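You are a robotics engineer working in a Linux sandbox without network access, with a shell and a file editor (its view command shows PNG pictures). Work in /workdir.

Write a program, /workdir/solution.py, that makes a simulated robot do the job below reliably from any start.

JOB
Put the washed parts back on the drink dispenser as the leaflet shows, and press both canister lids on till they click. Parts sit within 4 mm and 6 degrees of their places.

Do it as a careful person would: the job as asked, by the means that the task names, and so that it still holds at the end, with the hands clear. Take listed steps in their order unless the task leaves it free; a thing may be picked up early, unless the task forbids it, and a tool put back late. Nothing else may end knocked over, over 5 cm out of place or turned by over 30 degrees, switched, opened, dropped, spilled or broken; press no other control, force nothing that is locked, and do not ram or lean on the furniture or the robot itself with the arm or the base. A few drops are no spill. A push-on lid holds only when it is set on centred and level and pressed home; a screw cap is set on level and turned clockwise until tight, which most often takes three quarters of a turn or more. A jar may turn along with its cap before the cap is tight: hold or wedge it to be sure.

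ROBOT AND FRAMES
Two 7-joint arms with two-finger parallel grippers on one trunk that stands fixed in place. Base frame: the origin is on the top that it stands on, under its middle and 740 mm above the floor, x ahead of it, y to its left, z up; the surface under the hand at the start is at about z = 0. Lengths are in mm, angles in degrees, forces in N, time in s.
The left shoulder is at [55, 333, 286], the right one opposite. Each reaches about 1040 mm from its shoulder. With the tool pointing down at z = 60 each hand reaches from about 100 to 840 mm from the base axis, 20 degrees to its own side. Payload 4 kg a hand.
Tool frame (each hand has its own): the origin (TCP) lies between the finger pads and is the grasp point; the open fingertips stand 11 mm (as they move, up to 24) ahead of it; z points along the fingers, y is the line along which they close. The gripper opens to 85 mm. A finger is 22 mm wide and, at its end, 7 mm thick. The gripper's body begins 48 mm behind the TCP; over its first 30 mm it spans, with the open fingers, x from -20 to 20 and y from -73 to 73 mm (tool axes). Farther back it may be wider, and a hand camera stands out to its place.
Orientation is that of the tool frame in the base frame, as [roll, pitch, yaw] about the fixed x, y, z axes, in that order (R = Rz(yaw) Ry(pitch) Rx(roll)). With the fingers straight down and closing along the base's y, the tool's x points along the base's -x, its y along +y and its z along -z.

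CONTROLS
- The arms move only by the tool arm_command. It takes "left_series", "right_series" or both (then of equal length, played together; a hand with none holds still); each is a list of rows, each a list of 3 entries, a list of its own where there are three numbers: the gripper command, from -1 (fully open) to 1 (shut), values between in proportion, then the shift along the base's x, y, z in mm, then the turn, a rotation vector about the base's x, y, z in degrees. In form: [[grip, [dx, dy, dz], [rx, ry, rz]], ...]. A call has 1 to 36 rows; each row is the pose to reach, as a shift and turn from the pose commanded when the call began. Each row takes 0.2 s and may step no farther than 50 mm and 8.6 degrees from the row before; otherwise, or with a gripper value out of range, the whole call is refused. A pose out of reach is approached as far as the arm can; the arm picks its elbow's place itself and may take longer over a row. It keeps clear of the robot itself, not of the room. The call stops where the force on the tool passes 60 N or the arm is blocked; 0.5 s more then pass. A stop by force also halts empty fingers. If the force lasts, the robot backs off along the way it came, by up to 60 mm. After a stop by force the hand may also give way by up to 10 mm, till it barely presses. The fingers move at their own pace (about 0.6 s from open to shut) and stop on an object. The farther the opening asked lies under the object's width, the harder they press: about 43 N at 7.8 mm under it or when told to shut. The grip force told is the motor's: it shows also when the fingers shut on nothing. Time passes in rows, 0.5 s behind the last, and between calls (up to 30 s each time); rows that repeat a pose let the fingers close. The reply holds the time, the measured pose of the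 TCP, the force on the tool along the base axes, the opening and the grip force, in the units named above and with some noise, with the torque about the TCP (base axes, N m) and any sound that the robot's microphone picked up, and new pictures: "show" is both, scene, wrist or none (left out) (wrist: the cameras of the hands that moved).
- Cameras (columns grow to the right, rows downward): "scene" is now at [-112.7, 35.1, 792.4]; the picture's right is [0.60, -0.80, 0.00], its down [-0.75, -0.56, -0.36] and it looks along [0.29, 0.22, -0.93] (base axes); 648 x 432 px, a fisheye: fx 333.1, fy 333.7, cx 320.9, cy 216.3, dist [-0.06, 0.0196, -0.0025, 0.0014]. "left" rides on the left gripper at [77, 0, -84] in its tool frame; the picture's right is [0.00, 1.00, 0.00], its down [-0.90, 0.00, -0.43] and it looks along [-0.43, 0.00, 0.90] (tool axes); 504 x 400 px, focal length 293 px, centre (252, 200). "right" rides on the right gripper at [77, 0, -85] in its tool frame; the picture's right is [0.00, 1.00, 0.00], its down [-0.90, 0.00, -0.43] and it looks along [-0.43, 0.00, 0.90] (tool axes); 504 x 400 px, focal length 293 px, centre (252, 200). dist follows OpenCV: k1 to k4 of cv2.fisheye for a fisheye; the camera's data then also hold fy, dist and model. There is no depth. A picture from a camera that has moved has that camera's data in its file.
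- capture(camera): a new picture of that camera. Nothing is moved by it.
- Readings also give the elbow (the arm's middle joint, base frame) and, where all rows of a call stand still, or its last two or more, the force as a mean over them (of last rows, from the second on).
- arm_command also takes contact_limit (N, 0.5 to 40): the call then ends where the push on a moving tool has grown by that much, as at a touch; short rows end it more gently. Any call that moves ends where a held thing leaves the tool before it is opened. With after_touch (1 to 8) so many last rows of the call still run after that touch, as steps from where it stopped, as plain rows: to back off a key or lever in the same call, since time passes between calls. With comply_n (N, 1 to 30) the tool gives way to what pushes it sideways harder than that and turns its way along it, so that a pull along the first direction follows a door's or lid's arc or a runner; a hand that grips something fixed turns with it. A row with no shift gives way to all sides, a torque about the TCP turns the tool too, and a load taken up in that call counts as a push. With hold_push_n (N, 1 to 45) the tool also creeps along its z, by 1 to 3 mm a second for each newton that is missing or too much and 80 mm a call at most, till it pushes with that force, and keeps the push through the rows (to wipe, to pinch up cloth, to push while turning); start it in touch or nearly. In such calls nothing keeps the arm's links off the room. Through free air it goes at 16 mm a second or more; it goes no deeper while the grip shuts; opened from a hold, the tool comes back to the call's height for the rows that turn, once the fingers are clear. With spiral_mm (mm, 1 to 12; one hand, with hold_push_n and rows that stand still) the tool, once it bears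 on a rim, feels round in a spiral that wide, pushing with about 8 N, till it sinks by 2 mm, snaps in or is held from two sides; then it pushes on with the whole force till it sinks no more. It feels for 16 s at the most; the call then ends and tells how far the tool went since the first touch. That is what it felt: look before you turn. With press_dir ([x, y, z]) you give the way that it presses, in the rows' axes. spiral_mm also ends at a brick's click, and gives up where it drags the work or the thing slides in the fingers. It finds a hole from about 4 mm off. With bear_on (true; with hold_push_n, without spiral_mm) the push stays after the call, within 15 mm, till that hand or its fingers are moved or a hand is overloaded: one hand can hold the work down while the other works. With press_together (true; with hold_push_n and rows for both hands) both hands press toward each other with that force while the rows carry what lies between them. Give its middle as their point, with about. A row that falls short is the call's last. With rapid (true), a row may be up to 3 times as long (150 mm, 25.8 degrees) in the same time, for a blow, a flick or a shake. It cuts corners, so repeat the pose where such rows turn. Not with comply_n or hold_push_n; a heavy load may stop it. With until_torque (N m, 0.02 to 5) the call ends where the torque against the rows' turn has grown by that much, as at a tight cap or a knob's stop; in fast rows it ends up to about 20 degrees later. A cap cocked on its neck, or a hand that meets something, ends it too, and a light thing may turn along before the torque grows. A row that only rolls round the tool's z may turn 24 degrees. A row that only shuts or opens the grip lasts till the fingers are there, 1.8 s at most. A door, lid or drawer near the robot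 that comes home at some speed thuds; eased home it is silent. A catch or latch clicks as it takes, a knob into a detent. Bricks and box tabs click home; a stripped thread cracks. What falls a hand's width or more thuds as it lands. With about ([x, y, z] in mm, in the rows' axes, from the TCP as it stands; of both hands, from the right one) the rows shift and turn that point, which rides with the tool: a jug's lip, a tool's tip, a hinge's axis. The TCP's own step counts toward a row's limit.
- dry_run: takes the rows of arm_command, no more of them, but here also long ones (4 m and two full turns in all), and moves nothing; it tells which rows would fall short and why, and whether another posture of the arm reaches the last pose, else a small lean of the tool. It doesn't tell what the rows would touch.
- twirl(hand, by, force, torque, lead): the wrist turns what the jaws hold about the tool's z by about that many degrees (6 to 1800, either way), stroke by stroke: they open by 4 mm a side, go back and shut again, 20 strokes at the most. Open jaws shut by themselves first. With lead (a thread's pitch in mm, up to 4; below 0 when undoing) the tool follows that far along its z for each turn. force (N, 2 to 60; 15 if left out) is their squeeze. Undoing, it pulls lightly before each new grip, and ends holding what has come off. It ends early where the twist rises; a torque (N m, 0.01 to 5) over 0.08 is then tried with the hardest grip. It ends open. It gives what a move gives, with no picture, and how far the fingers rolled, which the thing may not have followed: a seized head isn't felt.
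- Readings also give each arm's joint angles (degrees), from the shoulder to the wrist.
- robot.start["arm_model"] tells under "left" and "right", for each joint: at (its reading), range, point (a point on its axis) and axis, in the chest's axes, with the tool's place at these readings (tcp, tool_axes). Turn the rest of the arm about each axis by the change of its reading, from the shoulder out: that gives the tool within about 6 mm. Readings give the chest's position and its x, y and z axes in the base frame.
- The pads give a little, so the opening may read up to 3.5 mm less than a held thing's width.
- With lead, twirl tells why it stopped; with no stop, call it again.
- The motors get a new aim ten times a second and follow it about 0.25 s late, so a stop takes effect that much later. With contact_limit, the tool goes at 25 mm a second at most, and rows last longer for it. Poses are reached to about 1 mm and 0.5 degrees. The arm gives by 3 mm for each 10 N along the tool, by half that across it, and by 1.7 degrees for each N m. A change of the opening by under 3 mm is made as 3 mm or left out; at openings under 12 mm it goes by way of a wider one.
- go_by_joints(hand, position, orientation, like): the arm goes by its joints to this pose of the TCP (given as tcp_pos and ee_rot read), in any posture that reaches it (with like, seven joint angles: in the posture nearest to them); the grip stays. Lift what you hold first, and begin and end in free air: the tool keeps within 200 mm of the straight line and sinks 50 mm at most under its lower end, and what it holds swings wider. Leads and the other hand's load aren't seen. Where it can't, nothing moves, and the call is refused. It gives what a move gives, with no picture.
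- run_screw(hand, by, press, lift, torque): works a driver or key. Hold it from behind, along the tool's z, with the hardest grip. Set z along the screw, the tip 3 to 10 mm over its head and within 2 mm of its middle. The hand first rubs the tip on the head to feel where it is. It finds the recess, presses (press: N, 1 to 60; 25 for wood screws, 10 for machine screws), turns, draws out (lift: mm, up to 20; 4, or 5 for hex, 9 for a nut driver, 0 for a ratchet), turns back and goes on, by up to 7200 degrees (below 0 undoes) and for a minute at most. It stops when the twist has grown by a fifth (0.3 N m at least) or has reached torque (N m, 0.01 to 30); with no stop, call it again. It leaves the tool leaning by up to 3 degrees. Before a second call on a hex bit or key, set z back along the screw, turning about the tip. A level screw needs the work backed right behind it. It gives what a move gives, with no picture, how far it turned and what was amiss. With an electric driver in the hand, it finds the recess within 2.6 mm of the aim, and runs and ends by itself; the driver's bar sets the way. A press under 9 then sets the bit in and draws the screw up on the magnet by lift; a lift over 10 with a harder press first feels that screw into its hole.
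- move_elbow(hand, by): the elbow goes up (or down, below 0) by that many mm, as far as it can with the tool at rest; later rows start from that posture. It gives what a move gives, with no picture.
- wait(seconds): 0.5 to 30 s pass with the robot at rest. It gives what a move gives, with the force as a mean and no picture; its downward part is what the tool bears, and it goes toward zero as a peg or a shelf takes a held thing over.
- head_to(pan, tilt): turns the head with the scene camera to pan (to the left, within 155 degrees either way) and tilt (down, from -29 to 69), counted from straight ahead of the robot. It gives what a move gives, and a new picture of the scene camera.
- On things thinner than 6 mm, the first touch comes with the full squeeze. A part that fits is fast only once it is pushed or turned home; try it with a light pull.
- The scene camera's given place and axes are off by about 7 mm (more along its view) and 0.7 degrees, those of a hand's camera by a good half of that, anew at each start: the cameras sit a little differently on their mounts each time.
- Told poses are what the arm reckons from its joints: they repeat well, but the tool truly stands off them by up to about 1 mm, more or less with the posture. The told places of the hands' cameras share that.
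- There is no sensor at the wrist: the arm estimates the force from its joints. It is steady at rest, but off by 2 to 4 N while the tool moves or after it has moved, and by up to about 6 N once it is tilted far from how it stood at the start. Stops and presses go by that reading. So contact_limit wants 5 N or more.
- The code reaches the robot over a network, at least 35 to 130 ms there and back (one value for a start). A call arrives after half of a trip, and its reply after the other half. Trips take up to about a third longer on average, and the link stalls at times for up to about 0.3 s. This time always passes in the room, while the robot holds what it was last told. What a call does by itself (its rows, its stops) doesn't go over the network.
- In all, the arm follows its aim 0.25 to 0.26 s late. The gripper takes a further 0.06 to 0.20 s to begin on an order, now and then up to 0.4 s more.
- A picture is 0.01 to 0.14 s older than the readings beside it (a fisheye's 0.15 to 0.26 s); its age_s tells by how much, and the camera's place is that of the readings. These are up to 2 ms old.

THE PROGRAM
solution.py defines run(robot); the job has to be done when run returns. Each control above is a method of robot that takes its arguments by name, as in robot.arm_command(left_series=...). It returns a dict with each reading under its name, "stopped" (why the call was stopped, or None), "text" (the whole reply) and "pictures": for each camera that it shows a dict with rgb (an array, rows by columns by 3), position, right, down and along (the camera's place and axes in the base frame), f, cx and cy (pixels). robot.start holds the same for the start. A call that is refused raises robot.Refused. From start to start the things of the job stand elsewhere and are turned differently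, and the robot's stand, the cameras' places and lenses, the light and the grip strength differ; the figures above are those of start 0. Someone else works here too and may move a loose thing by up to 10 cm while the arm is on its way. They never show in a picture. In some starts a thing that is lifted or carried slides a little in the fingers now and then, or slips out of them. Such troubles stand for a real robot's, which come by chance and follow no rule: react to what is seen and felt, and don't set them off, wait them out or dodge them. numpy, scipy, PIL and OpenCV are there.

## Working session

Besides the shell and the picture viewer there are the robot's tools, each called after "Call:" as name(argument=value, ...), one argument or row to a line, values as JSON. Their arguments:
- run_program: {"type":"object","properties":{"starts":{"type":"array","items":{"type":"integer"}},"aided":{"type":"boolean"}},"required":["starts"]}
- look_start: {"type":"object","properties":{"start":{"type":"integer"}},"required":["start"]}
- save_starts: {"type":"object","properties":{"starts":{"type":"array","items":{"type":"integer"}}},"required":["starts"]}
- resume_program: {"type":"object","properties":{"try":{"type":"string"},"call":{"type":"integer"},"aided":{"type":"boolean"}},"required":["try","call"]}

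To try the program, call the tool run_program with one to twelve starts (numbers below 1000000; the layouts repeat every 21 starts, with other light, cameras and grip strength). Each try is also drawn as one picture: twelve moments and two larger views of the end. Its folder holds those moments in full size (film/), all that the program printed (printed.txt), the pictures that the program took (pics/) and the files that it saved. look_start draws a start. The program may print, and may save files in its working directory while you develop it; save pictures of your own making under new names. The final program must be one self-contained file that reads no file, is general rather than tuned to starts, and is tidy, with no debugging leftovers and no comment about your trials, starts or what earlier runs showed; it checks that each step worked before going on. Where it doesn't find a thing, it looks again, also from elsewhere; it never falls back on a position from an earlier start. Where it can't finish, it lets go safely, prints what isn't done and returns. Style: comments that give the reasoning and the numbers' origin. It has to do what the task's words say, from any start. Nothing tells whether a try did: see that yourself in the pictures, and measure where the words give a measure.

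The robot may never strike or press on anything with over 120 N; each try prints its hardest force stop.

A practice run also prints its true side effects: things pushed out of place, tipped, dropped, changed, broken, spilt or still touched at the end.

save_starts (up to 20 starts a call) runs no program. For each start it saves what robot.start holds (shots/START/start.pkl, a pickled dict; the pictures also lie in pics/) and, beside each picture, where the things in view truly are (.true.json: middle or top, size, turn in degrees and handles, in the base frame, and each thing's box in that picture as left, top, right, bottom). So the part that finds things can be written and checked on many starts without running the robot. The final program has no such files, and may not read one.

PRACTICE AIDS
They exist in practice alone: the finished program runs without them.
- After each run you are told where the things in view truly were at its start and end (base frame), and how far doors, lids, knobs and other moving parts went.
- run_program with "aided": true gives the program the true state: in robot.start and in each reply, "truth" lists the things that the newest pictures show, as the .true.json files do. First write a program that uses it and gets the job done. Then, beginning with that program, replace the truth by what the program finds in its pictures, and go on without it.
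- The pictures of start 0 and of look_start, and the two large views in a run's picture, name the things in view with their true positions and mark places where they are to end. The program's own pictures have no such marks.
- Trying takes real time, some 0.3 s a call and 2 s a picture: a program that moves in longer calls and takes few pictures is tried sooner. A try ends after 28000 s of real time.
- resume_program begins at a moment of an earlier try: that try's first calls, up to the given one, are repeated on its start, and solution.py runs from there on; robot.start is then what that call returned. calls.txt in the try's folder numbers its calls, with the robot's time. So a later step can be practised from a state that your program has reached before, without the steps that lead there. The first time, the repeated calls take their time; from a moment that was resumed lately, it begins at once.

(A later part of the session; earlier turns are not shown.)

```bash
cd /workdir; cat src/c_arm.py src/d_vision.py
```

```text
# ---------------------------------------------------------------------------------- the robot's body

def row_of_balls(start, end, radius, count):
    centres = np.linspace(start, end, count)
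    return np.c_[centres, np.full(count, radius)]


# The head's post: its foot, the flat bar on that, the leaning rod, and the head itself.
HEAD_POST = np.concatenate([
    row_of_balls((0, 0, 10), (0, 0, 70), 54, 3), row_of_balls((-110, 0, 115), (50, 0, 115), 34, 6),
    row_of_balls((0, 0, 130), (-160, 0, 790), 30, 20), [(-160, 0, 800, 110)]])


class Arm:
    """Closed-form kinematics of one seven-joint arm, with its sizes taken from the robot's own model."""

    def __init__(self, start, side):
        model = start["arm_model"][side]
        points = np.array(model["point"] + [model["tcp"]]) + start["chest position"]
        axes = np.array(model["axis"])
        for i, angle in enumerate(model["at"]):  # turn every joint back to zero: the arm then stands upright
            R = Rotation.from_rotvec(-axes[i] / norm(axes[i]) * angle, degrees=True).as_matrix()
            points[i + 1:] = (points[i + 1:] - points[i]) @ R.T + points[i]
            axes[i + 1:] = axes[i + 1:] @ R.T
        self.sign = np.sign(axes[:, 1] + axes[:, 2])
        self.shoulder = np.array([*points[0, :2], points[1, 2]])
        self.offsets = np.diff(points[[0, 2, 6], 1])
        self.lengths = np.diff(points[[1, 3, 5, 7], 2])
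        self.low, self.high = np.array(model["range"]).T
        self.column = row_of_balls(self.shoulder * [1, 1, 0], self.shoulder, 46, 15)

    def forward(self, q):
        """The tool's pose, and balls that fill the links from the shoulder (first 10) to the wrist."""
        t = np.moveaxis(np.asarray(q) * self.sign, -1, 0)
        upper = rot(2, t[0]) @ rot(1, t[1])
        fore = upper @ rot(2, t[2]) @ rot(1, t[3])
        wrist_joint = fore @ rot(2, t[4])
        R = wrist_joint @ rot(1, t[5]) @ rot(2, t[6] + 180)
        elbow = self.shoulder + upper @ [0, self.offsets[0], self.lengths[0]]
        wrist = elbow + fore @ [0, self.offsets[1], self.lengths[1]]
        centres = [self.shoulder + k * upper[..., 1] for k in (-20, 20)]
        centres += [self.shoulder + k * (elbow - self.shoulder) for k in np.arange(1, 9) / 9]
        centres += [elbow + k * fore[..., 1] for k in (-20, 20)]
        centres += [elbow + k * (wrist - elbow) for k in np.arange(1, 6) / 6]
        centres += [wrist + k * wrist_joint[..., 1] for k in (-14, 14)]
        return pose(R, wrist + R[..., 2] * self.lengths[2]), np.stack(centres, -2)

    LINK_RADII = np.array([45] * 2 + [48] * 2 + [52] * 6 + [50] * 7 + [42] * 2, float)

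    def inverse(self, T, swivel):
        """Joint angles for tool poses, with the third joint (the elbow's swivel) given; NaN out of reach."""
        (a, b), (L1, L2, L3) = self.offsets, self.lengths
        d = T[..., :3, 3] - T[..., :3, 2] * L3 - self.shoulder
        t3 = np.radians(swivel * self.sign[2]) + 0 * d[..., 0]
        c3, s3 = np.cos(t3), np.sin(t3)
        A, B = 2 * L1 * L2, 2 * a * L2 * s3
        C = (d ** 2).sum(-1) - a * a - b * b - L1 * L1 - L2 * L2 - 2 * a * b * c3
        with np.errstate(invalid="ignore"):
            t4 = np.arctan2(B, A) + np.arccos(C / np.hypot(A, B))
            vx, vy = L2 * np.sin(t4) * c3 - b * s3, a + L2 * np.sin(t4) * s3 + b * c3
            out = np.sqrt(d[..., 0] ** 2 + d[..., 1] ** 2 - vy ** 2)
        t1 = np.arctan2(d[..., 1], d[..., 0]) - np.arctan2(vy, out)
        t2 = np.arctan2(out, d[..., 2]) - np.arctan2(vx, L1 + L2 * np.cos(t4))
        t = list(np.degrees([t1, t2, t3, t4]))
        M = np.swapaxes(rot(2, t[0]) @ rot(1, t[1]) @ rot(2, t[2]) @ rot(1, t[3]), -1, -2) @ T[..., :3, :3]
        k = np.where(M[..., 0, 2] >= 0, 1, -1)  # of the wrist's two solutions, the one with less twist
        t += list(np.degrees([np.arctan2(k * M[..., 1, 2], k * M[..., 0, 2]),
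                              k * np.arccos(np.clip(M[..., 2, 2], -1, 1)),
                              np.arctan2(k * M[..., 2, 1], -k * M[..., 2, 0]) - np.pi]))
        return (np.stack(t, -1) * self.sign + 180) % 360 - 180

    def spare(self, q):
        """Degrees left to the nearest joint limit; an elbow within 12 of straight counts as a limit."""
        left = np.minimum(q - self.low, self.high - q).min(-1)
        return np.nan_to_num(np.minimum(left, q[..., 3] - 12), nan=-99)


# ---------------------------------------------------------------------------------- seeing

def sample(image, pixels):
    """The image's values at pixel places given in a 2-D array of them; zero outside the image."""
    return cv2.remap(image, np.ascontiguousarray(pixels, np.float32), None, cv2.INTER_LINEAR)


def blur(image, sigma):
    return cv2.GaussianBlur(image, (0, 0), sigma)


class Mount:
    """How a camera truly sits, as a pose in the frame that the robot tells for it."""

    def __init__(self):
        self.T = np.eye(4)


def told_pose(picture):
    axes = np.array([picture["right"], picture["down"], picture["along"]]).T
    return pose(Rotation.from_matrix(axes).as_matrix(), picture["position"])


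class View:
    """One picture, with its camera and what of the robot may stand in front: balls, and the finger pads."""

    def __init__(self, picture, told, mount, balls, fingers=()):
        self.told, self.mount, self.dist = told, mount, picture.get("dist")
        self.focal = np.array([picture["f"], picture.get("fy") or picture["f"]])
        self.centre = np.array([picture["cx"], picture["cy"]]) - 0.5
        self.balls = balls[norm(balls[:, :3] - self.told[:3, 3], axis=1) > balls[:, 3] + 32]  # not its own housing
        self.fingers = fingers
        # The square root evens out edges in light and in shade.
        rgb = picture["rgb"].astype(np.float32)
        self.tone = np.sqrt(blur(rgb, 0.7) / np.float32(np.percentile(rgb, 90) + 1) + 0.02)
        # Edge directions as (cos, sin) of the doubled angle, about 1 long on any clear edge. Slow
        # ramps, as at shadows, are taken out first; the camera's grain sets what counts as clear.
        gx, gy = cv2.Sobel(self.tone, -1, 1, 0, scale=1 / 8), cv2.Sobel(self.tone, -1, 0, 1, scale=1 / 8)
        xx, xy, yy = (blur((a * b).sum(2), 0.6) for a, b in ((gx, gx), (gx, gy), (gy, gy)))
        self.grain = float(np.sqrt(np.percentile(xx + yy, 35)))
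        crisp = np.maximum((gx * (gx - blur(gx, 3)) + gy * (gy - blur(gy, 3))).sum(2), 0)
        strongest = cv2.dilate(crisp, np.ones((5, 5))) + (3 * self.grain + 0.004) ** 2
        strength = np.sqrt(crisp / strongest) * crisp / (crisp + (2 * self.grain) ** 2)
        self.lines = np.dstack([xx - yy, 2 * xy]) * (strength / (xx + yy + 1e-9))[..., None]
        # Colour, free of the camera's cast: the bulk of any picture is the grey counter.
        log = np.log(blur(rgb, 1.0) + 4)
        light = log[log[..., 1] > np.percentile(log[..., 1], 40)]
        self.colour = log - np.median(light, 0)

    @property
    def camera(self):
        return self.told @ self.mount.T

    @property
    def eye(self):
        return self.camera[:3, 3]

    def lens(self, points):
        """Pixels of points given in the camera's frame."""
        if self.dist is None:
            return points[..., :2] / np.maximum(points[..., 2:], 1) * self.focal + self.centre
        aside = norm(points[..., :2], axis=-1, keepdims=True) + 1e-9
        angle = np.arctan2(aside, points[..., 2:])
        angle = angle * np.polyval([*self.dist[::-1], 1], angle ** 2)
        return points[..., :2] / aside * angle * self.focal + self.centre

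    def project(self, points):
        return self.lens(apply(inv(self.camera), points))

    def shows(self, points, margin=0.5):
        """Which points lie in the picture, and not behind the robot."""
        shown = (np.abs(self.project(points) - self.centre) < self.centre - 4).all(-1)
        ray, to_ball = points[shown] - self.eye, self.balls[:, :3] - self.eye
        length = norm(ray, axis=1, keepdims=True)
        along = (ray / length) @ to_ball.T
        reach = self.balls[:, 3] + margin
        behind = ((to_ball ** 2).sum(1) - along ** 2 < reach ** 2) & (along > 0) & (along < length + self.balls[:, 3])
        shown[shown] = ~behind.any(1)
        return shown

    def trace(self, T, points, tangents):
        """Pixels, normals and pixels per mm along the edge, for edge points of a thing at pose T."""
        local = inv(self.camera) @ T
        pixels = self.lens(apply(local, points))
        along = self.lens(apply(local, points + tangents)) - pixels
        scale = norm(along, axis=-1) + 1e-9
        return pixels, along[..., ::-1] * [1, -1] / scale[..., None], scale

    def edges(self, thing, others=()):
        """The thing's edge points and tangents that this picture can show, and their share of all."""
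        points, tangents = thing.shape.edges(apply(inv(thing.T), self.eye)[0])
        world = apply(thing.T, points)
        shown = self.shows(world)
        for other in (*others, *self.fingers):
            if other is not thing and shown.any():
                into = inv(other.T)
                shown[shown] = ~other.shape.hides(apply(into, world[shown]), apply(into, self.eye)[0], 0.5)
        return points[shown], tangents[shown], shown.mean()

    def match(self, pixels, normals, tolerance):
        """How far along each normal the best edge lies, preferring near ones, and how clear it is."""
        reach = int(2.5 * tolerance + 2)
        offsets = np.arange(-reach, reach + 0.1, 0.5)
        across = pixels[:, None] + offsets[:, None] * normals[:, None]
        profile = sum(sample(self.tone, across + k * normals[:, None, ::-1] * [1, -1]) for k in (-1.5, 0, 1.5)) / 3
        slope = norm(profile[:, 2:] - profile[:, :-2], axis=2)
        before, here, after = slope[:, :-2], slope[:, 1:-1], slope[:, 2:]
        clear = here ** 2 / (here ** 2 + (3 * self.grain + 0.012) ** 2)
        worth = clear * (here >= after) * (here > before) * np.exp(-0.5 * (offsets[2:-2] / tolerance) ** 2)
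        best = np.arange(len(pixels)), worth.argmax(1)
        fine = 0.25 * (before[best] - after[best]) / np.minimum(before[best] - 2 * here[best] + after[best], -1e-6)
        return offsets[2:-2][best[1]] + np.clip(fine, -0.25, 0.25), clear[best] * (worth[best] > 0.01)

    def support(self, thing, others=()):
        """How well the picture bears the thing's edges out (0 to 1), and what share of them it could show."""
        points, tangents, share = self.edges(thing, others)
        if len(points) < 12:
            return 0, 0
        pixels, normals, scale = self.trace(thing.T, points, tangents)
        agreement = (sample(self.lines, pixels[None])[0] * doubled(normals)).sum(1)
        return np.average(agreement, weights=scale), share

    def has_colour(self, thing, others=()):
        """Whether the picture has the colour of the thing's kind just inside its edges."""
        inside = 0.8 * self.edges(thing, others)[0] + 0.2 * thing.shape.middle
        red, green, blue = sample(self.colour, self.project(apply(thing.T, inside))[None])[0].T
        tint = np.median([green, red - green, blue - green], axis=1)
        return (thing.kind.colour[0] < tint).all() and (tint < thing.kind.colour[1]).all()


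def doubled(normals):
    x, y = normals[..., 0], normals[..., 1]
    return np.stack([x * x - y * y, 2 * x * y], -1)


def fit(sights, freedom, tolerances, others=()):
    """Moves things and mounts till the models' edges lie on the pictures' (Gauss-Newton).

    sights: pairs of a thing and a view. freedom: for each body that may move, how far it is likely to
    be off, as three shifts and three turns in its own frame. tolerances: pixels, one for each round.
    """
    if not sights:
        return
    bodies = list(freedom)
    starts = [body.T for body in bodies]
    stiffness = 1 / (np.concatenate([freedom[body] for body in bodies]) + 1e-3) ** 2
    x = np.zeros(len(stiffness))
    for turn, tolerance in enumerate(tolerances):
        if turn % 3 == 0:
            shown = [view.edges(thing, others) for thing, view in sights]
        H, g = np.diag(stiffness), -stiffness * x
        for (thing, view), (points, tangents, _) in zip(sights, shown):
            if len(points) < 8:
                continue
            pixels, normals, scale = view.trace(thing.T, points, tangents)
            gap, weight = view.match(pixels, normals, tolerance)
            weight = weight / (1 + (2 * gap / tolerance) ** 2) * np.minimum(scale * thing.shape.step / 10, 1)
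            local = inv(view.camera) @ thing.T
            seen = apply(local, points)
            rate = np.stack([((view.lens(seen + step) - pixels) * normals).sum(1) for step in np.eye(3) / 10], 1) * 10
            J = np.zeros((len(points), len(x)))
            for body, lever, push in ((thing, points, rate @ local[:3, :3]), (view.mount, seen, -rate)):
                if body in freedom:
                    i = 6 * bodies.index(body)
                    J[:, i:i + 6] = np.c_[push, np.radians(np.cross(lever, push))]
            H += J.T @ (J * weight[:, None])
            g += J.T @ (weight * gap)
        x += np.linalg.solve(H, g)
        for body, start, six in zip(bodies, starts, x.reshape(-1, 6)):
            body.T = start @ nudge(six)


def locate(view, thing, others, freedom, surprises):
    """Fits a thing where it is expected, unless the picture clearly speaks for one of some surprises.

    surprises: triples of the poses to try, the freedom to fit them with, and the support they must gain.
    Gives the support, and the number of the surprise that won (0 for none).
    """
    points, tangents, _ = view.edges(thing, others)
    _, normals, scale = view.trace(thing.T, points, tangents)
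    lines, trials = blur(view.lines, 2), [(thing.T, freedom, 0, 0)]
    for number, (poses, loose, handicap) in enumerate(surprises if len(points) > 12 else (), 1):
        scores = (sample(lines, view.project(apply(poses, points))) * doubled(normals)).sum(2) @ scale
        trials += [(poses[i], loose, handicap, number) for i in np.argsort(-scores)[:3]]
    results = []
    for T, loose, handicap, number in trials:
        thing.T = T
        fit([(thing, view)], {thing: loose}, [5, 3, 2, 2, 1.5, 1.5], others)
        support = view.support(thing, others)[0]
        results.append((support - handicap, support, number, thing.T))
    print("   trials", [(r[2], round(r[1], 2)) for r in results])
    _, support, number, thing.T = max(results, key=lambda result: result[0])
    return support, number


def candidates(view, shape, rest, yaws, centre, reach, cell, count):
    """The likeliest poses of a shape that rests in a given way, within a square on the counter.

    A level slice of the room looks the same wherever a thing stands in it. So the picture's edge
    directions are laid out on a grid for each height, and each edge point of the model, at each yaw,
    adds one shifted window of these grids to the score of all places at once.
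    """
    half = int(reach / cell)
    rim = int(norm(np.abs(shape.middle) + shape.half) / cell) + int(norm(rest[:2, 3]) / cell) + 2
    ticks = np.arange(-half - rim, half + rim + 1) * cell
    grid = np.stack(np.meshgrid(centre[0] + ticks, centre[1] + ticks, [0], indexing="ij"), -1)[:, :, 0]
    spread = max(0.6, 0.6 * cell * view.focal[0] / norm(view.eye - [*centre, 0]))
    lines, slices, scores = blur(view.lines, spread), {}, []
    for yaw in yaws:
        T = at(*centre, 0, yaw) @ rest
        points, tangents = shape.edges(apply(inv(T), view.eye)[0])
        points, tangents = (part[::len(points) // 120 + 1] for part in (points, tangents))
        _, normals, scale = view.trace(T, points, tangents)
        cells = np.round((apply(T, points) - [*centre, 0]) / cell).astype(int) + [rim, rim, 0]
        score = np.zeros((2 * half + 1, 2 * half + 1), np.float32)
        for (i, j, level), weights in zip(cells, doubled(normals) * scale[:, None] / scale.sum()):
            if level not in slices:
                slices[level] = cv2.split(sample(lines, view.project(grid + [0, 0, level * cell])))
            for layer, weight in zip(slices[level], weights):
                cv2.scaleAdd(layer[i:i + len(score), j:j + len(score)], weight, score, score)
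        scores.append(score)
    best = np.max(scores, 0)
    peaks = np.argwhere(best == cv2.dilate(best, np.ones((7, 7))))
    peaks = peaks[np.argsort(-best[tuple(peaks.T)])[:count]]
    return [(best[i, j], at(*grid[i + rim, j + rim], yaws[np.argmax([s[i, j] for s in scores])]) @ rest)
            for i, j in peaks]
```

```bash
cd /workdir; cat src/e_plan.py src/f_body.py
```

```text
# ---------------------------------------------------------------------------------- planning

# The room round the dispenser, in its frame: the wall on its left, the window behind it, and the
# counter on its right, which belongs to other work and is not examined, so the hands stay above it.
WALL_X, WINDOW_Y, OTHER_WORK_X, OTHER_WORK_Z = -640, 495, 720, 270
SWIVELS = np.array([0, -25, 25, -50, 50, -80, 80])
LEVERS = np.array([12, 12, 8, 9, 5, 5, 2.5])  # mm that a degree of each joint moves the hand, at most
FAR = 40.0  # gaps wider than this need not be known exactly

# Gaps to keep: to things, to the robot itself, and above the counter. Slow straight moves may pass
# closely (the robot's own guard stops at 7 by these balls); joint moves stray, and pass over parts
# that may have been moved unseen (up to 90 tall).
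CLOSE, WIDE, GATE = np.array([2, 7, 3]), np.array([15, 17, 100]), np.array([20, 21, 108])

Way = namedtuple("Way", "cost tools joints")  # a straight-line path, from a working pose out to free air
Plan = namedtuple("Plan", "cost hand thing grasp take put")


class Hand:
    """One arm: its kinematics, its latest readings, the opening asked of it, and what it holds."""

    def __init__(self, start, side):
        self.side, self.arm, self.mount = side, Arm(start, side), Mount()
        self.opening, self.load, self.grasp, self.grasped, self.other = OPEN, None, None, 0, None
        self.read(start)
        self.sight = inv(self.tool) @ told_pose(start["pictures"][side])  # the camera in the tool frame

    def read(self, reply):
        self.q = np.array(reply[f"{self.side}_joint angles"])
        R = Rotation.from_euler("xyz", reply[f"{self.side}_ee_rot"], degrees=True).as_matrix()
        self.tool = pose(R, reply[f"{self.side}_tcp_pos"])
        self.width = float(np.clip(reply[f"{self.side}_gripper_width"], 0, OPEN))
        self.force = np.array(reply[f"{self.side}_wrist_force"])

    def balls(self, q=None, widths=None):
        """Centres and radii of the links and the hand, for one posture or many."""
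        tool, links = self.arm.forward(self.q if q is None else q)
        hand = np.unique(np.concatenate([hand_balls(w) for w in widths or [self.width]]), axis=0)
        return np.concatenate([links, apply(tool, hand[:, :3])], -2), np.r_[Arm.LINK_RADII, hand[:, 3]]

    def body(self):
        return np.r_[self.arm.column, np.c_[self.balls()]]


def sweep(a, b, step):
    """Postures on the straight joint move from a to b, so that the hand moves by `step` mm at most."""
    return np.linspace(a, b, int(np.abs(b - a) @ LEVERS / step) + 2)


def ball_gaps(centres, radii, balls):
    """For each posture, the least gap between its balls and a fixed set."""
    gaps = np.full(centres.shape[:2], FAR)
    for group in np.array_split(balls, len(balls) // 12 + 1):
        low, high = group[:, :3].min(0), group[:, :3].max(0)
        near = (np.abs(centres - (low + high) / 2) < (high - low) / 2 + group[:, 3].max() + 100).all(-1)
        apart = norm(centres[near][:, None] - group[:, :3], axis=-1) - group[:, 3]
        gaps[near] = np.minimum(gaps[near], apart.min(1) - np.broadcast_to(radii, near.shape)[near])
    return gaps.min(1)


class Room:
    """The things known so far, and the search for postures and paths that keep clear of them."""

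    def __init__(self):
        self.things, self.dispenser = [], None
        self.snags = []  # hands and tool poses that could not be reached, though the models saw no reason
        self.floor = 175  # till the counter has been looked over, paths also clear the 265 mm leaflet

    def distance(self, points, radii, without=None):
        """Gap from each ball to the nearest wall or thing."""
        radii = np.broadcast_to(radii, points.shape[:-1])
        gaps = np.full(radii.shape, FAR)
        if self.dispenser:
            x, y, z = np.moveaxis(apply(inv(self.dispenser.T), points), -1, 0)
            walls = np.minimum(x - WALL_X, WINDOW_Y - y)
            other_work = corner_distance(np.maximum(OTHER_WORK_X - x, -100 - y), z - OTHER_WORK_Z)
            gaps = np.minimum(gaps, np.minimum(walls, other_work) - radii)
        low = points[..., 2] - radii < 280 + FAR  # nothing on the counter is taller
        points, radii, least = points[low], radii[low], gaps[low]
        for thing in self.things:
            if thing is not without:
                local = apply(inv(thing.T), points)
                near = (np.abs(local - thing.shape.middle) - thing.shape.half).max(1) - radii < least
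                if near.any():
                    least[near] = np.minimum(least[near], thing.shape.distance(local[near]) - radii[near])
        gaps[low] = least
        return gaps

    def gaps(self, hand, q, widths, load=None, without=None, whole=False):
        """For each posture: the gaps to things, to the robot itself, and to the counter.

        Of the other arm only the fixed column counts unless `whole`, as it can be moved.
        """
        centres, radii = hand.balls(q, widths)
        upper_arm = centres[:, :10]
        if load is not None:
            carried = apply(hand.arm.forward(q)[0] @ load.T, load.shape.hull)
            centres, radii = np.concatenate([centres, carried], 1), np.r_[radii, np.zeros(carried.shape[1])]
        things = self.distance(centres, radii, without).min(1)
        other = hand.other.body() if whole else hand.other.arm.column
        robot = np.minimum(ball_gaps(centres, radii, np.r_[HEAD_POST, other]),
                           ball_gaps(centres[:, 17:], radii[17:], hand.arm.column))
        own = norm(centres[:, 17:, None] - upper_arm[:, None, [0, 1, 3, 5]], axis=-1).min(-1) - radii[17:] - 52
        return np.c_[things, np.minimum(robot, own.min(1)), (centres[..., 2] - radii)[:, 10:].min(1) - self.floor]

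    def postures(self, hand, tools, widths, without=None, margins=CLOSE):
        """For each tool pose and swivel: the joint angles, and a cost that is infinite where they won't do."""
        q = hand.arm.inverse(tools[..., None, :, :], SWIVELS)
        spare = hand.arm.spare(q)
        cost = np.full(spare.shape, np.inf)
        for k in range(len(SWIVELS)):  # wider swivels only where narrower ones left something to wish for
            todo = (spare[..., k] > 0.5) & (cost.min(-1) > 5 + abs(SWIVELS[k]) / 5)
            if todo.any():
                room = self.gaps(hand, q[..., k, :][todo], widths, None, without) - margins
                squeeze = np.maximum(10 - room[:, :2], 0).sum(1) + np.maximum(12 - spare[..., k][todo], 0)
                cost[..., k][todo] = np.where(room.min(1) >= 0, abs(SWIVELS[k]) / 5 + 1.5 * squeeze, np.inf)
        for snagged, T in self.snags:
            alike = (norm(tools[..., :3, 3] - T[:3, 3], axis=-1) < 15) & ((tools * T)[..., :3, :3].sum((-1, -2)) > 2.98)
            cost[alike & (snagged is hand)] += 40
        return q, cost

    def way_out(self, hand, q, widths, load=None, rise=0, without=None):
        """A path of small straight steps from a posture to free air, the first `rise` mm straight up."""
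        ring = rot(2, np.arange(0, 360, 30))[..., 0]
        headings = np.r_[[[0, 0, 1]], ring * 0.25 + [0, 0, 0.97], ring * 0.7 + [0, 0, 0.7], ring]
        tools, joints = [hand.arm.forward(q)[0]], [q]
        room = self.gaps(hand, q[None], widths, load, without)[0]
        while (room < GATE).any():
            risen = tools[-1][2, 3] - tools[0][2, 3]
            steps = headings[:1] * min(12, rise - risen) if risen < rise - 0.1 else headings * 12
            nexts = shifted(tools[-1], steps)
            q = hand.arm.inverse(nexts, joints[0][2])
            ok = (hand.arm.spare(q) > min(2, hand.arm.spare(joints[0]) - 0.1)) & (np.abs(q - joints[-1]).max(1) < 15)
            if len(tools) > 34 or not ok.any():
                return None
            nexts, q, steps = nexts[ok], q[ok], steps[ok]
            empty, laden = (self.gaps(hand, q, widths, carried, without) for carried in (None, load))
            upward = steps[:, 2] == norm(steps, axis=1)  # a part may slide up along what it sat in
            allowed = (empty >= np.minimum(CLOSE, room)).all(1) & (upward | (laden >= CLOSE + [4, 0, 0]).all(1))
            worth = np.minimum(laden - GATE, 0) @ [1, 1, 0] * 0.5 * (room[2] > GATE[2] - 30) + steps[:, 2] + upward
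            if not allowed.any():
                return None
            best = np.argmax(np.where(allowed, worth, -np.inf))
            tools.append(nexts[best])
            joints.append(q[best])
            room = laden[best]
        return Way(len(tools) / 2, tools, joints)

    def best_way(self, hand, q, cost, widths, load, rise, without=None):
        """The cheapest of a grasp's postures from which there is a way out, or None."""
        for index in np.argsort(cost, axis=None)[:4]:
            index = np.unravel_index(index, cost.shape)
            way = np.isfinite(cost[index]) and self.way_out(hand, q[index], widths, load, rise, without)
            if way:
                return way._replace(cost=way.cost + cost[index])
        return None

    def waypoints(self, hand, heights=(240, 340, 440)):
        """Postures with the fingers down, all round the arm's column."""
        radius, bearing, z = (a.ravel() for a in np.meshgrid([270, 390, 520], np.arange(-168, 169, 21), heights))
        outward = rot(2, bearing)
        q = hand.arm.inverse(pose(outward @ DOWN, outward[..., 0] * radius[:, None] + hand.arm.shoulder * [1, 1, 0]
                                  + z[:, None] * [0, 0, 1]), 0)
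        q[:, 6] = hand.q[6]
        return q[hand.arm.spare(q) > 0]

    def route(self, hand, goal, whole):
        """Postures that lead to a goal by straight joint moves, or None (a lazily checked road map)."""
        def gaps(q):
            return self.gaps(hand, q, [hand.width], hand.load, whole=whole)

        margins = np.minimum(WIDE, gaps(np.array([hand.q, goal])).min(0) - 1)

        def free(a, b):
            q = sweep(a, b, 30)
            return all((gaps(part) >= margins).all() for part in (q[2::5], q) if len(part))

        if free(hand.q, goal):
            return goal[None]
        nodes = self.waypoints(hand)
        nodes = np.r_[nodes, np.c_[nodes[:, :6], np.full(len(nodes), goal[6])]]
        nodes = np.r_[[hand.q, goal], nodes[(gaps(nodes) >= GATE).all(1)]]
        lengths = norm((nodes[:, None] - nodes) * LEVERS, axis=-1) + 80
        lengths[0, 1] = lengths[1, 0] = 0  # zero stands for no road
        checked = set()
        for _ in range(400):
            before = dijkstra(lengths, indices=1, return_predecessors=True)[1]
            if before[0] < 0:
                break
            path = [0]
            while path[-1] != 1:
                path.append(before[path[-1]])
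            for a, b in zip(path, path[1:]):
                if (a, b) not in checked and not free(nodes[a], nodes[b]):
                    lengths[a, b] = lengths[b, a] = 0
                    break
                checked.add((a, b))
            else:
                return nodes[path[1:]]
        return None

    def free_places(self, kind, toward):
        """Poses for a part on the open counter, well within an arm's reach; those nearest a point come first."""
        grid = itertools.product(range(-500, 551, 50), range(-250, 251, 50), np.arange(0, 360 / len(kind.turns), 45))
        x, y, yaw = np.array(list(grid)).T
        places = self.dispenser.T @ at(x, y, 0, yaw)
        feet = norm(places[:, None, :3, 3] - [(0, 0, 0), (60, 330, 0), (60, -330, 0)], axis=2).min(1)
        places = places[(self.distance(apply(places, kind.shape.hull), 0).min(1) > 20) & (feet > 190) & (feet < 640)]
        return places[np.argsort(norm(places[:, :3, 3] - toward, axis=1))]

    def way_to(self, hand, goal, rise):
        """The best way for a hand to bring its load to a goal, or None."""
        q, cost = self.postures(hand, goal @ hand.load.kind.turns @ inv(hand.load.T), parting(hand.grasped))
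        cost += np.nan_to_num(np.abs(q[..., 6] - hand.q[6])) / 60
        return self.best_way(hand, q, cost, parting(hand.grasped), hand.load, rise)

    def transfer(self, hand, thing, goal, rise):
        """The best plan by which this hand takes a thing to a goal, or None."""
        kind = thing.kind
        holds = np.array([grasp.tool for grasp in kind.takes])
        ends = [T @ kind.turns @ holds[:, None] for T in (goal, thing.T)]
        q = np.zeros((2, len(holds), len(kind.turns), len(SWIVELS), 7))
        cost = np.full(q.shape[:-1], np.inf)
        for width in {grasp.width for grasp in kind.takes}:
            todo = np.array([grasp.width == width for grasp in kind.takes])
            for end, widths in enumerate((parting(width), reaching(width))):
                if todo.any():
                    q[end, todo], cost[end, todo] = self.postures(hand, ends[end][todo], widths, thing)
                    todo &= np.isfinite(cost[end]).any((1, 2))
        cost += np.nan_to_num(np.abs(q[..., 6] - hand.q[6])) / 60  # rather not roll the wrist far
        totals = cost.min((2, 3)).sum(0) + [grasp.cost for grasp in kind.takes]
        lift = 30 if thing.loose else max(30, kind.stages[0])  # it may have to be taken out of its seat again
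        for i in np.argsort(totals)[:10]:
            if np.isfinite(totals[i]):
                grasp = kind.takes[i]
                load = Thing(kind, inv(grasp.tool))
                put = self.best_way(hand, q[0, i], cost[0, i], parting(grasp.width), load, rise, thing)
                take = put and self.best_way(hand, q[1, i], cost[1, i], reaching(grasp.width), load, lift, thing)
                if take:
                    return Plan(grasp.cost + put.cost + take.cost, hand, thing, grasp, take, put)
        return None


# ---------------------------------------------------------------------------------- moving

class Body:
    """Moves the arms along planned paths, takes pictures, and keeps the hands' readings up to date."""

    def __init__(self, robot):
        self.robot, self.room, self.head = robot, Room(), Mount()
        self.hands = [Hand(robot.start, side) for side in ("left", "right")]
        self.hands[0].other, self.hands[1].other = self.hands[::-1]
        self.clicks, self.lost = 0, None  # lost: a part that has gone, with the pose that it last had

    def order(self, control, **arguments):
        reply = getattr(self.robot, control)(**arguments)
        for hand in self.hands:
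            hand.read(reply)
        self.clicks += bool(re.search(r"heard:.*(snap|click)", reply["text"]))
        for hand in self.hands:
            if hand.load and hand.width < 0.6 * hand.grasped:  # the jaws have shut on nothing
                self.lost, hand.load = Thing(hand.load.kind, hand.tool @ hand.load.T), None
                raise Trouble(f"the {self.lost.kind.name} slipped out")
        return reply

    def view(self, picture, hand=None):
        """A picture of a hand's camera or the head's; all but that hand itself is masked generously."""
        far = np.concatenate([HEAD_POST] + [other.body() for other in self.hands if other is not hand])
        far[:, 3] = 1.1 * far[:, 3] + 3
        if hand is None:
            return View(picture, told_pose(picture), self.head, far)
        own = hand.body()
        own[own[:, 3] > 40, 3] += 6
        # The camera's told place and the TCP's disagree by a millimetre; the TCP is the one that is steered.
        return View(picture, hand.tool @ hand.sight, hand.mount, np.r_[far, own], [pads(hand.width, hand.tool)])

    def look(self, hand):
        return self.view(self.robot.capture(camera=hand.side)["pictures"][hand.side], hand)

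    def rows(self, hand, tools, **options):
        """One call with a row for each tool pose. A stop resets the commanded pose, so rows start from the measured."""
        grip = float(1 - 2 * hand.opening / OPEN)
        series = [[grip, six[:3].tolist(), six[3:].tolist()] for six in (difference(hand.tool, T) for T in tools)]
        return self.order("arm_command", show="none", **{f"{hand.side}_series": series}, **options)

    def glide(self, hand, tools, step=14, **options):
        """Straight moves through tool poses, `step` mm or 5 degrees a row; gives the reason of a stop, or None."""
        poses = []
        for a, b in zip([hand.tool, *tools], tools):
            six = difference(a, b)
            count = int(max(norm(six[:3]) / step, norm(six[3:]) / 5)) + 1
            for part in nudge(six * np.arange(1, count + 1)[:, None] / count):
                poses.append(pose(part[:3, :3] @ a[:3, :3], a[:3, 3] + part[:3, 3]))
        for first in range(0, len(poses), 36):
            stopped = self.rows(hand, poses[first:first + 36], **options)["stopped"]
            if stopped:
                return stopped
        return None if near(hand.tool, tools[-1], 4, 3) else "fell short"

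    def grip(self, hand, opening):
        if opening != hand.opening:
            hand.opening = opening
            self.rows(hand, [hand.tool] * 4)

    def back_out(self, hand, tools):
        """Leaves along a way from wherever on it the hand has stopped."""
        nearest = np.argmin(norm(tools[:, :3, 3] - hand.tool[:3, 3], axis=1))
        self.glide(hand, tools[min(nearest + 1, len(tools) - 1):])

    def rise(self, hand):
        """Brings the hand out into free air, if it is not there."""
        if (self.room.gaps(hand, hand.q[None], [hand.width], hand.load) < WIDE).any():
            way = self.room.way_out(hand, hand.q, [hand.width], hand.load)
            self.glide(hand, way.tools[1:] if way else [shifted(hand.tool, (0, 0, 60))], contact_limit=15)

    def follow(self, hand, path):
        """Joint moves through postures, in pieces short enough for the robot to keep to their line."""
        for goal in path:
            count = int(np.abs(goal - hand.q)[:6].max() / 45) + 1
            for q in np.linspace(hand.q, goal, count + 1)[1:]:
                T = hand.arm.forward(q)[0]
                angles = Rotation.from_matrix(T[:3, :3]).as_euler("xyz", degrees=True)
                try:
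                    stopped = self.order("go_by_joints", hand=hand.side, position=T[:3, 3].tolist(),
                                         orientation=angles.tolist(), like=q.tolist())["stopped"]
                except self.robot.Refused:  # close to the other arm, only rows are taken
                    stopped = self.glide(hand, hand.arm.forward(sweep(hand.q, q, 40)[1:])[0], step=45)
                if stopped:
                    raise Trouble(f"the {hand.side} arm was {stopped}")

    def parking(self, hand, inward):
        """Postures in free air, with the shoulder turned toward the other arm by `inward` degrees at most."""
        spots = self.room.waypoints(hand)
        return spots[(spots[:, 0] < inward) & (self.room.gaps(hand, spots, [hand.width], hand.load) >= GATE).all(1)]

    def park(self, hand, spots, worth=0):
        """Goes to a near and worthy one of some postures, past the other arm as it stands; tells whether it did."""
        self.rise(hand)
        for spot in spots[np.argsort(np.abs(spots - hand.q) @ LEVERS - worth)][:8]:
            path = self.room.route(hand, spot, whole=True)
            if path is not None:
                self.follow(hand, path)
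                return True
        return False

    def make_way(self, hand, postures):
        """Moves the other arm aside if it stands near any of this arm's postures; tells whether it is clear now."""
        other = hand.other
        centres, radii = hand.balls(postures, [OPEN])
        fine = np.c_[centres.reshape(-1, 3), np.tile(radii, len(postures))]
        coarse = fine[fine[:, 3] > 20] + [0, 0, 0, 20]  # the large balls, grown to cover the small ones
        if hand.load:
            coarse = np.r_[coarse, np.c_[hand.arm.forward(postures)[0][:, :3, 3], np.full(len(postures), 120)]]

        def gaps(q):
            """Its shoulder cannot leave, but it can turn its narrow side; so there half of the gap will do."""
            centres, radii = other.balls(q)
            return np.minimum(ball_gaps(centres[:, 5:], radii[5:], coarse),
                              2 * ball_gaps(centres[:, :5], radii[:5], fine))

        if gaps(other.q[None])[0] > 25:
            return True
        spots = self.parking(other, 50)  # farther in stands the head's post
        room = gaps(spots)
        enough = min(room.max(initial=0) - 4, 25)
        return gaps(other.q[None])[0] > enough or self.park(other, spots[room > enough], 100 * room[room > enough])

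    def travel(self, hand, goal, then=()):
        """Goes to a posture in free air, with the other arm clear of the way there and of the postures `then`."""
        self.rise(hand)
        for _ in range(2):
            path = self.room.route(hand, goal, whole=False)
            if path is not None:
                postures = [sweep(a, b, 90) for a, b in zip([hand.q, *path], path)] + [[q] for q in then[::3]]
                if self.make_way(hand, np.concatenate(postures)):
                    return self.follow(hand, path)
            self.park(hand, self.parking(hand, 5))  # it may be this arm that hems the other one in
        raise Trouble(f"the {hand.side} arm finds no way")
```

```bash
cd /workdir; cat src/g_find.py
```

```text
# ---------------------------------------------------------------------------------- finding things

ON_COUNTER = [4, 4, 0, 0, 0, 3]  # the freedom of a thing that stands on the counter

LEANS = nudge([(x, y, z, a, b, 0) for x in range(-6, 7, 3) for y in range(-6, 7, 3) for z in range(-12, 13, 4)
               for a in range(-20, 21, 5) for b in range(-20, 21, 5)])  # how a fallen part may lie off the level


class Scout:
    """Finds the dispenser, the leaflet and the parts, and learns how the cameras sit."""

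    MOUNT_FREEDOM = [2, 2, 2, 0.4, 0.4, 0.4]

    def __init__(self, body):
        self.body, self.room = body, body.room
        pictures = body.robot.start["pictures"]
        self.views = [body.view(pictures[hand.side], hand) for hand in body.hands]
        self.scenes = [body.view(pictures["scene"])]
        self.pad_sights = [self.sight_pads(hand, pictures[hand.side]) for hand in body.hands]

    def sight_pads(self, hand, picture):
        """The pads' place is known exactly, so their picture shows how the hand's camera is shifted."""
        thing, view = pads(hand.width, hand.tool), View(picture, told_pose(picture), hand.mount, np.zeros((0, 4)))
        points, tangents, _ = view.edges(thing)
        _, normals, scale = view.trace(thing.T, points, tangents)
        shifts = np.array(list(itertools.product(np.arange(-12.0, 13), repeat=3)))
        pixels = view.lens(apply(inv(view.told) @ thing.T, points) - shifts[:, None])
        scores = (sample(blur(view.lines, 1.5), pixels) * doubled(normals) * scale[:, None]).sum((1, 2))
        hand.mount.T = at(*shifts[scores.argmax()])
        fit([(thing, view)], {hand.mount: self.MOUNT_FREEDOM}, [3, 2, 2, 1.5, 1.5, 1])
        return thing, view

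    def dispenser_guesses(self, view):
        """Likely poses of the dispenser round the largest red patch; its tower looks alike from both sides."""
        red, green, blue = np.moveaxis(view.colour, -1, 0)
        reddish = (red - green > 0.3) & (np.abs(green - blue) < (red - green) / 2)
        ticks = np.arange(-1100.0, 1101, 20)
        grid = np.stack(np.meshgrid(ticks, ticks, [120], indexing="ij"), -1)[:, :, 0]
        patch = cv2.blur(sample(reddish.astype(np.float32), view.project(grid)) * view.shows(grid), (9, 9))
        if patch.max() < 0.2:
            return []
        centre = grid[np.unravel_index(patch.argmax(), patch.shape)][:2]
        return [T @ flip for _, T in candidates(view, DISPENSER.shape, np.eye(4), range(0, 360, 6), centre, 140, 5, 2)
                for flip in (np.eye(4), at(0, 110, 0, 180))]

    def dispenser_in(self, view, guess):
        """How much a picture speaks for the dispenser near a pose, and its best fit there."""
        if view.support(Thing(DISPENSER, guess))[1] < 0.1:
            return 0, guess
        _, T = candidates(view, DISPENSER.shape, np.eye(4), yaw_of(guess) + np.arange(-4, 5, 2), guess[:2, 3], 28, 4, 1)[0]
        thing = Thing(DISPENSER, T)
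        fit([(thing, view)], {thing: [10, 10, 6, 1, 1, 4]}, [4, 3, 3, 2, 2, 1.5])
        amount = len(view.edges(thing)[0]) / len(DISPENSER.shape.points)
        return (view.support(thing)[0] - 0.25) * amount, at(*thing.T[:2, 3], 0, yaw_of(thing.T))  # 0.25 is chance

    def turn_head(self, pan, tilt):
        reply = self.body.order("head_to", pan=float(np.clip(pan, -150, 150)), tilt=float(np.clip(tilt, 30, 68)))
        self.scenes.append(self.body.view(reply["pictures"]["scene"]))
        return self.scenes[-1]

    def swing_arms(self):
        """Turns each arm outward, high above the counter, as it may be hiding something."""
        for hand in self.body.hands:
            spots = self.body.parking(hand, max(hand.q[0] - 25, -130))
            self.body.park(hand, spots[hand.arm.forward(spots)[0][:, 2, 3] > 400])

    def find_dispenser(self):
        views = self.views + self.scenes
        for pan in (60, 0, -60, None):
            verdicts = [[self.dispenser_in(view, guess) for view in views]
                        for guess in itertools.chain(*map(self.dispenser_guesses, views))]
            best = max(verdicts, key=lambda verdict: sum(worth for worth, _ in verdict), default=[(0, None)])
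            worth, T = max(best, key=lambda item: item[0])
            if worth > 0.08:
                self.room.dispenser = Thing(DISPENSER, T, np.eye(4))
                self.room.things = [self.room.dispenser]
                return
            if pan is not None:
                self.swing_arms()
                views = [self.turn_head(pan, 55)] + [self.body.look(hand) for hand in self.body.hands]
        raise Trouble("the dispenser is not to be seen")

    def leaflet_in(self, view):
        """The best fit of a sheet that faces the front and is full of print, with its worth."""
        D, found = self.room.dispenser, [(0, None)]
        sheet = np.array(list(itertools.product(range(-190, 191, 10), range(-130, 131, 10), [0])))
        for centre in apply(D.T, np.array([(x, 330, 0) for x in (-300, 0, 300, 600)])):
            for _, T in candidates(view, LEAFLET.shape, EASEL, yaw_of(D.T) + np.arange(-30, 31, 3), centre[:2], 160, 8, 3):
                thing = Thing(LEAFLET, T)
                fit([(thing, view)], {thing: [10, 6, 10, 1, 3, 3]}, [4, 3, 3, 2, 2, 1.5], [D])
                support, share = view.support(thing, [D])
                face = apply(thing.T, sheet)
                face = face[view.shows(face)]
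                if share > 0.6 and len(face) and not thing.overlaps(D):
                    found.append((support * norm(sample(view.lines, view.project(face)[None]), axis=2).mean(), thing))
        return max(found, key=lambda item: item[0])

    def find_leaflet(self):
        """The leaflet's easel is only an obstacle; the head camera shows it whole unless an arm is in front."""
        x, y, _ = apply(self.room.dispenser.T, np.array([150, 250, 0]))[0] - HEAD_POST[-1, :3]
        for turn in range(5):
            view = self.turn_head(np.degrees(np.arctan2(y, x)), 50) if turn else self.scenes[0]
            if view.support(self.room.dispenser)[1] > 0.3:
                fit([(self.room.dispenser, view)], {view.mount: [5, 5, 8, 0.6, 0.6, 0.6]}, [4, 3, 3, 2, 2, 1.5])
            worth, thing = self.leaflet_in(view)
            if worth > 0.08:
                sights = [(thing, view) for view in [view] + self.views if view.support(thing)[1] > 0.2]
                fit(sights, {thing: [10, 6, 10, 1, 2, 2]}, [6, 4, 4, 3, 2, 2], self.room.things)
                self.room.things.append(thing)
                return
            if turn:
                self.swing_arms()

    def sightings(self, view, kinds, centres, reach, known):
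        """Parts that the picture bears out on the counter round some centres, each with its worth."""
        found = []
        for kind, centre in itertools.product(kinds, centres):
            for score, T in candidates(view, kind.shape, np.eye(4), kind.yaws, centre[:2], reach, 3, 3):
                thing = Thing(kind, T)
                if score > 0.12 and view.support(thing, known)[1] > 0.55 and view.has_colour(thing, known):
                    fit([(thing, view)], {thing: ON_COUNTER}, [3, 2, 1.5, 1], known)
                    support, share = view.support(thing, known)
                    if support > kind.least and not any(map(thing.overlaps, known)):
                        found.append(((support - kind.least) * share ** 2 * len(kind.shape.points) ** 0.5, thing))
        return found

    def missing(self, things):
        """The kinds of which `things` has too few, once for each missing part."""
        kinds = [kind for kind, _ in STEPS]
        for thing in things:
            if thing.kind in kinds:
                kinds.remove(thing.kind)
        return kinds

    def outlooks(self, spots):
        """Postures to look down from, each with its hand and the spots that it should show."""
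        found = []
        for hand, view in zip(self.body.hands, self.views):
            q = np.repeat(self.room.waypoints(hand, (315, 390)), 5, 0)
            q[:, 6] = np.resize([-144, -72, 0, 72, 144], len(q))
            q = q[(self.room.gaps(hand, q, [OPEN]) >= GATE).all(1)]
            for posture, camera in zip(q, hand.arm.forward(q)[0] @ hand.sight):
                local = apply(inv(camera), spots)  # the fingers fill the picture's lower corners
                shown = (np.abs(view.lens(local) - view.centre + [0, 30]) < view.centre - [35, 65]).all(1)
                found.append((hand, posture, shown & self.plain_from(camera[:3, 3], spots)))
        return found

    def plain_from(self, eye, spots):
        """Which spots are near enough to an eye for small parts to show, and not behind the dispenser."""
        into = inv(self.room.dispenser.T)
        behind = DISPENSER.shape.hides(apply(into, spots), apply(into, eye)[0], 15)
        return (norm(spots - eye, axis=1) < 600) & ~behind

    def tour(self, views, centre=None):
        """Yields pictures of the counter, each with the spots it shows: of all of it, or from a centre outward."""
        D = self.room.dispenser
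        spots = np.array(list(itertools.product(range(-580, 661, 40), range(-300, 341, 40), [10])), float)
        spots = apply(D.T, spots[DISPENSER.shape.distance(spots) > 30])
        feet = np.array([(0, 0, 0)] + [hand.arm.shoulder for hand in self.body.hands])
        spots = spots[norm((spots[:, None] - feet)[..., :2], axis=2).min(1) > 90]
        want = np.ones(len(spots)) if centre is None else 0.001 + np.exp(-norm(spots[:, :2] - centre[:2], axis=1) / 60)
        outlooks, views = self.outlooks(spots), list(views)
        for _ in range(24):
            if not views:
                worth = [want[shown].sum() / (5000 + np.abs(q - hand.q) @ LEVERS) for hand, q, shown in outlooks]
                hand, q, shown = outlooks.pop(int(np.argmax(worth)))
                want[shown] *= 0.5
                try:
                    self.body.travel(hand, q)
                except Trouble:
                    continue
                self.body.grip(hand, OPEN)
                views.append(self.body.look(hand))
            view = views.pop(0)
            shown = view.shows(spots, 20) & self.plain_from(view.eye, spots)
            want[shown] *= 0.2
            yield view, spots[shown]

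    def survey(self, views=()):
        """Looks over the counter till no part is missing; faint sightings count only after many pictures."""
        D, known, sightings, seen, surest = self.room.dispenser, list(self.room.things), [], [], 0
        tiles = apply(D.T, np.array(list(itertools.product(range(-500, 601, 180), range(-250, 301, 180), [10]))))
        wanted = self.missing(known)
        for view, spots in self.tour(views):
            seen.append(view)
            worth, T = self.dispenser_in(view, D.T) if len(known) == 1 else (0, None)
            if worth > max(surest, 0.06):  # a hand's camera places the dispenser better than the head's
                surest, D.T = worth, T
            centres = [tile for tile in tiles if (norm(spots - tile, axis=1) < 150).any()]
            sightings += self.sightings(view, dict.fromkeys(wanted), centres, 96, known)
            things, sure = list(known), list(known)
            for worth, thing in sorted(sightings, key=lambda item: -item[0]):
                if thing.kind in self.missing(things) and not any(map(thing.overlaps, things)):
                    things.append(thing)
                    sure += [thing] * int(worth > 3 - 0.2 * len(seen))
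            self.room.things, wanted = things, self.missing(sure)
            if not wanted:
                break
        return seen

    def fallen_in(self, views, lost):
        """The best fit, to two or more pictures, of a part that fell: it may lean on something or lie on its side."""
        kind, things, found = lost.kind, self.room.things, [(0, None)]
        over = DISPENSER.shape.distance(apply(inv(self.room.dispenser.T), lost.T[:3, 3] * [1, 1, 0]))[0] < 40
        for view, level, rest in itertools.product(views[-2:], (0, 28, 133, 165)[:4 if over else 2], kind.rests):
            yaws = kind.yaws if rest is kind.rests[0] else range(0, 360, 8)
            for score, T in candidates(view, kind.shape, at(z=level) @ rest, yaws, lost.T[:2, 3], 150, 3, 3):
                thing = Thing(kind, T)
                if score < 0.08 or view.support(thing, things)[1] < 0.4:
                    continue
                locate(view, thing, things, [3] * 6, [(T @ LEANS, [3] * 6, 0)])
                seeing = [other for other in views if other.support(thing, things)[1] > 0.4]
                fit([(thing, other) for other in seeing], {thing: [6] * 6}, [6, 4, 3, 2, 1.5, 1.5], things)
                twins = [other for other in things if other.kind is kind and norm((other.T - thing.T)[:3, 3]) < 20]
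                if len(seeing) > 1 and not twins and apply(thing.T, kind.shape.hull)[:, 2].min() > -4:
                    supports = np.array([other.support(thing, things) for other in seeing])
                    if supports[:, 1].min() > 0.3 and view.has_colour(thing, things):
                        found.append((np.average(supports[:, 0], weights=supports[:, 1]) - kind.least, thing))
        return max(found, key=lambda item: item[0])

    def recover(self, lost):
        """Looks for a part that fell or was moved, from the place where it last was outward."""
        views, found = [], [(0, None)]
        for view, _ in self.tour([], lost.T[:3, 3]):
            views.append(view)
            self.refresh(view)
            if len(views) > 1:
                found.append(self.fallen_in(views, lost))
            worth, thing = max(found, key=lambda item: item[0])
            if worth > 0.16 - 0.03 * len(views) and thing:
                if thing.T[2, 3] < 3 and thing.T[2, 2] > 0.999 and not any(map(thing.overlaps, self.room.things)):
                    thing.T = at(*thing.T[:2, 3], 0, yaw_of(thing.T))
                self.room.things.append(thing)
                return
            if len(views) == 5:
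                break
        self.survey()

    def calibrate(self):
        """Fits the hand cameras' mounts and all things together, to every picture taken so far."""
        things = self.room.things
        sights = [(thing, view) for thing in things for view in self.views
                  if np.prod(view.support(thing, things)) > 0.4 * thing.kind.least]
        freedom = {thing: ON_COUNTER for thing in things}
        freedom.update({hand.mount: self.MOUNT_FREEDOM for hand in self.body.hands})
        fit(sights + self.pad_sights, freedom, [4, 3, 3, 2, 2, 1.5, 1.5, 1, 1], things)

    def find_all(self):
        self.find_dispenser()
        self.views = self.survey(self.views)
        self.calibrate()
        self.find_leaflet()
        self.room.floor = 0

    def refresh(self, view, wanted=None):
        """Measures the loose parts in a close picture anew, and tells whether the wanted one is in sight."""
        things, seen = self.room.things, False
        for thing in things:
            if thing.kind.takes and thing.loose and (thing is wanted or view.support(thing, things)[1] > 0.7):
                others = [other for other in things if other is not thing]
                trial = Thing(thing.kind, thing.T)
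                fit([(trial, view)], {trial: ON_COUNTER}, [6, 4, 3, 2, 1.5, 1.5], others)
                found = [trial] if view.support(trial, others)[0] > thing.kind.least else []
                if not found or thing is wanted:  # it may have been moved by a hand's width
                    found += [new for _, new in self.sightings(view, [thing.kind], [thing.T[:, 3]], 110, others)]
                if found:
                    thing.T = max(found, key=lambda new: view.support(new, others)[0]).T
                    seen |= thing is wanted
        return seen
```

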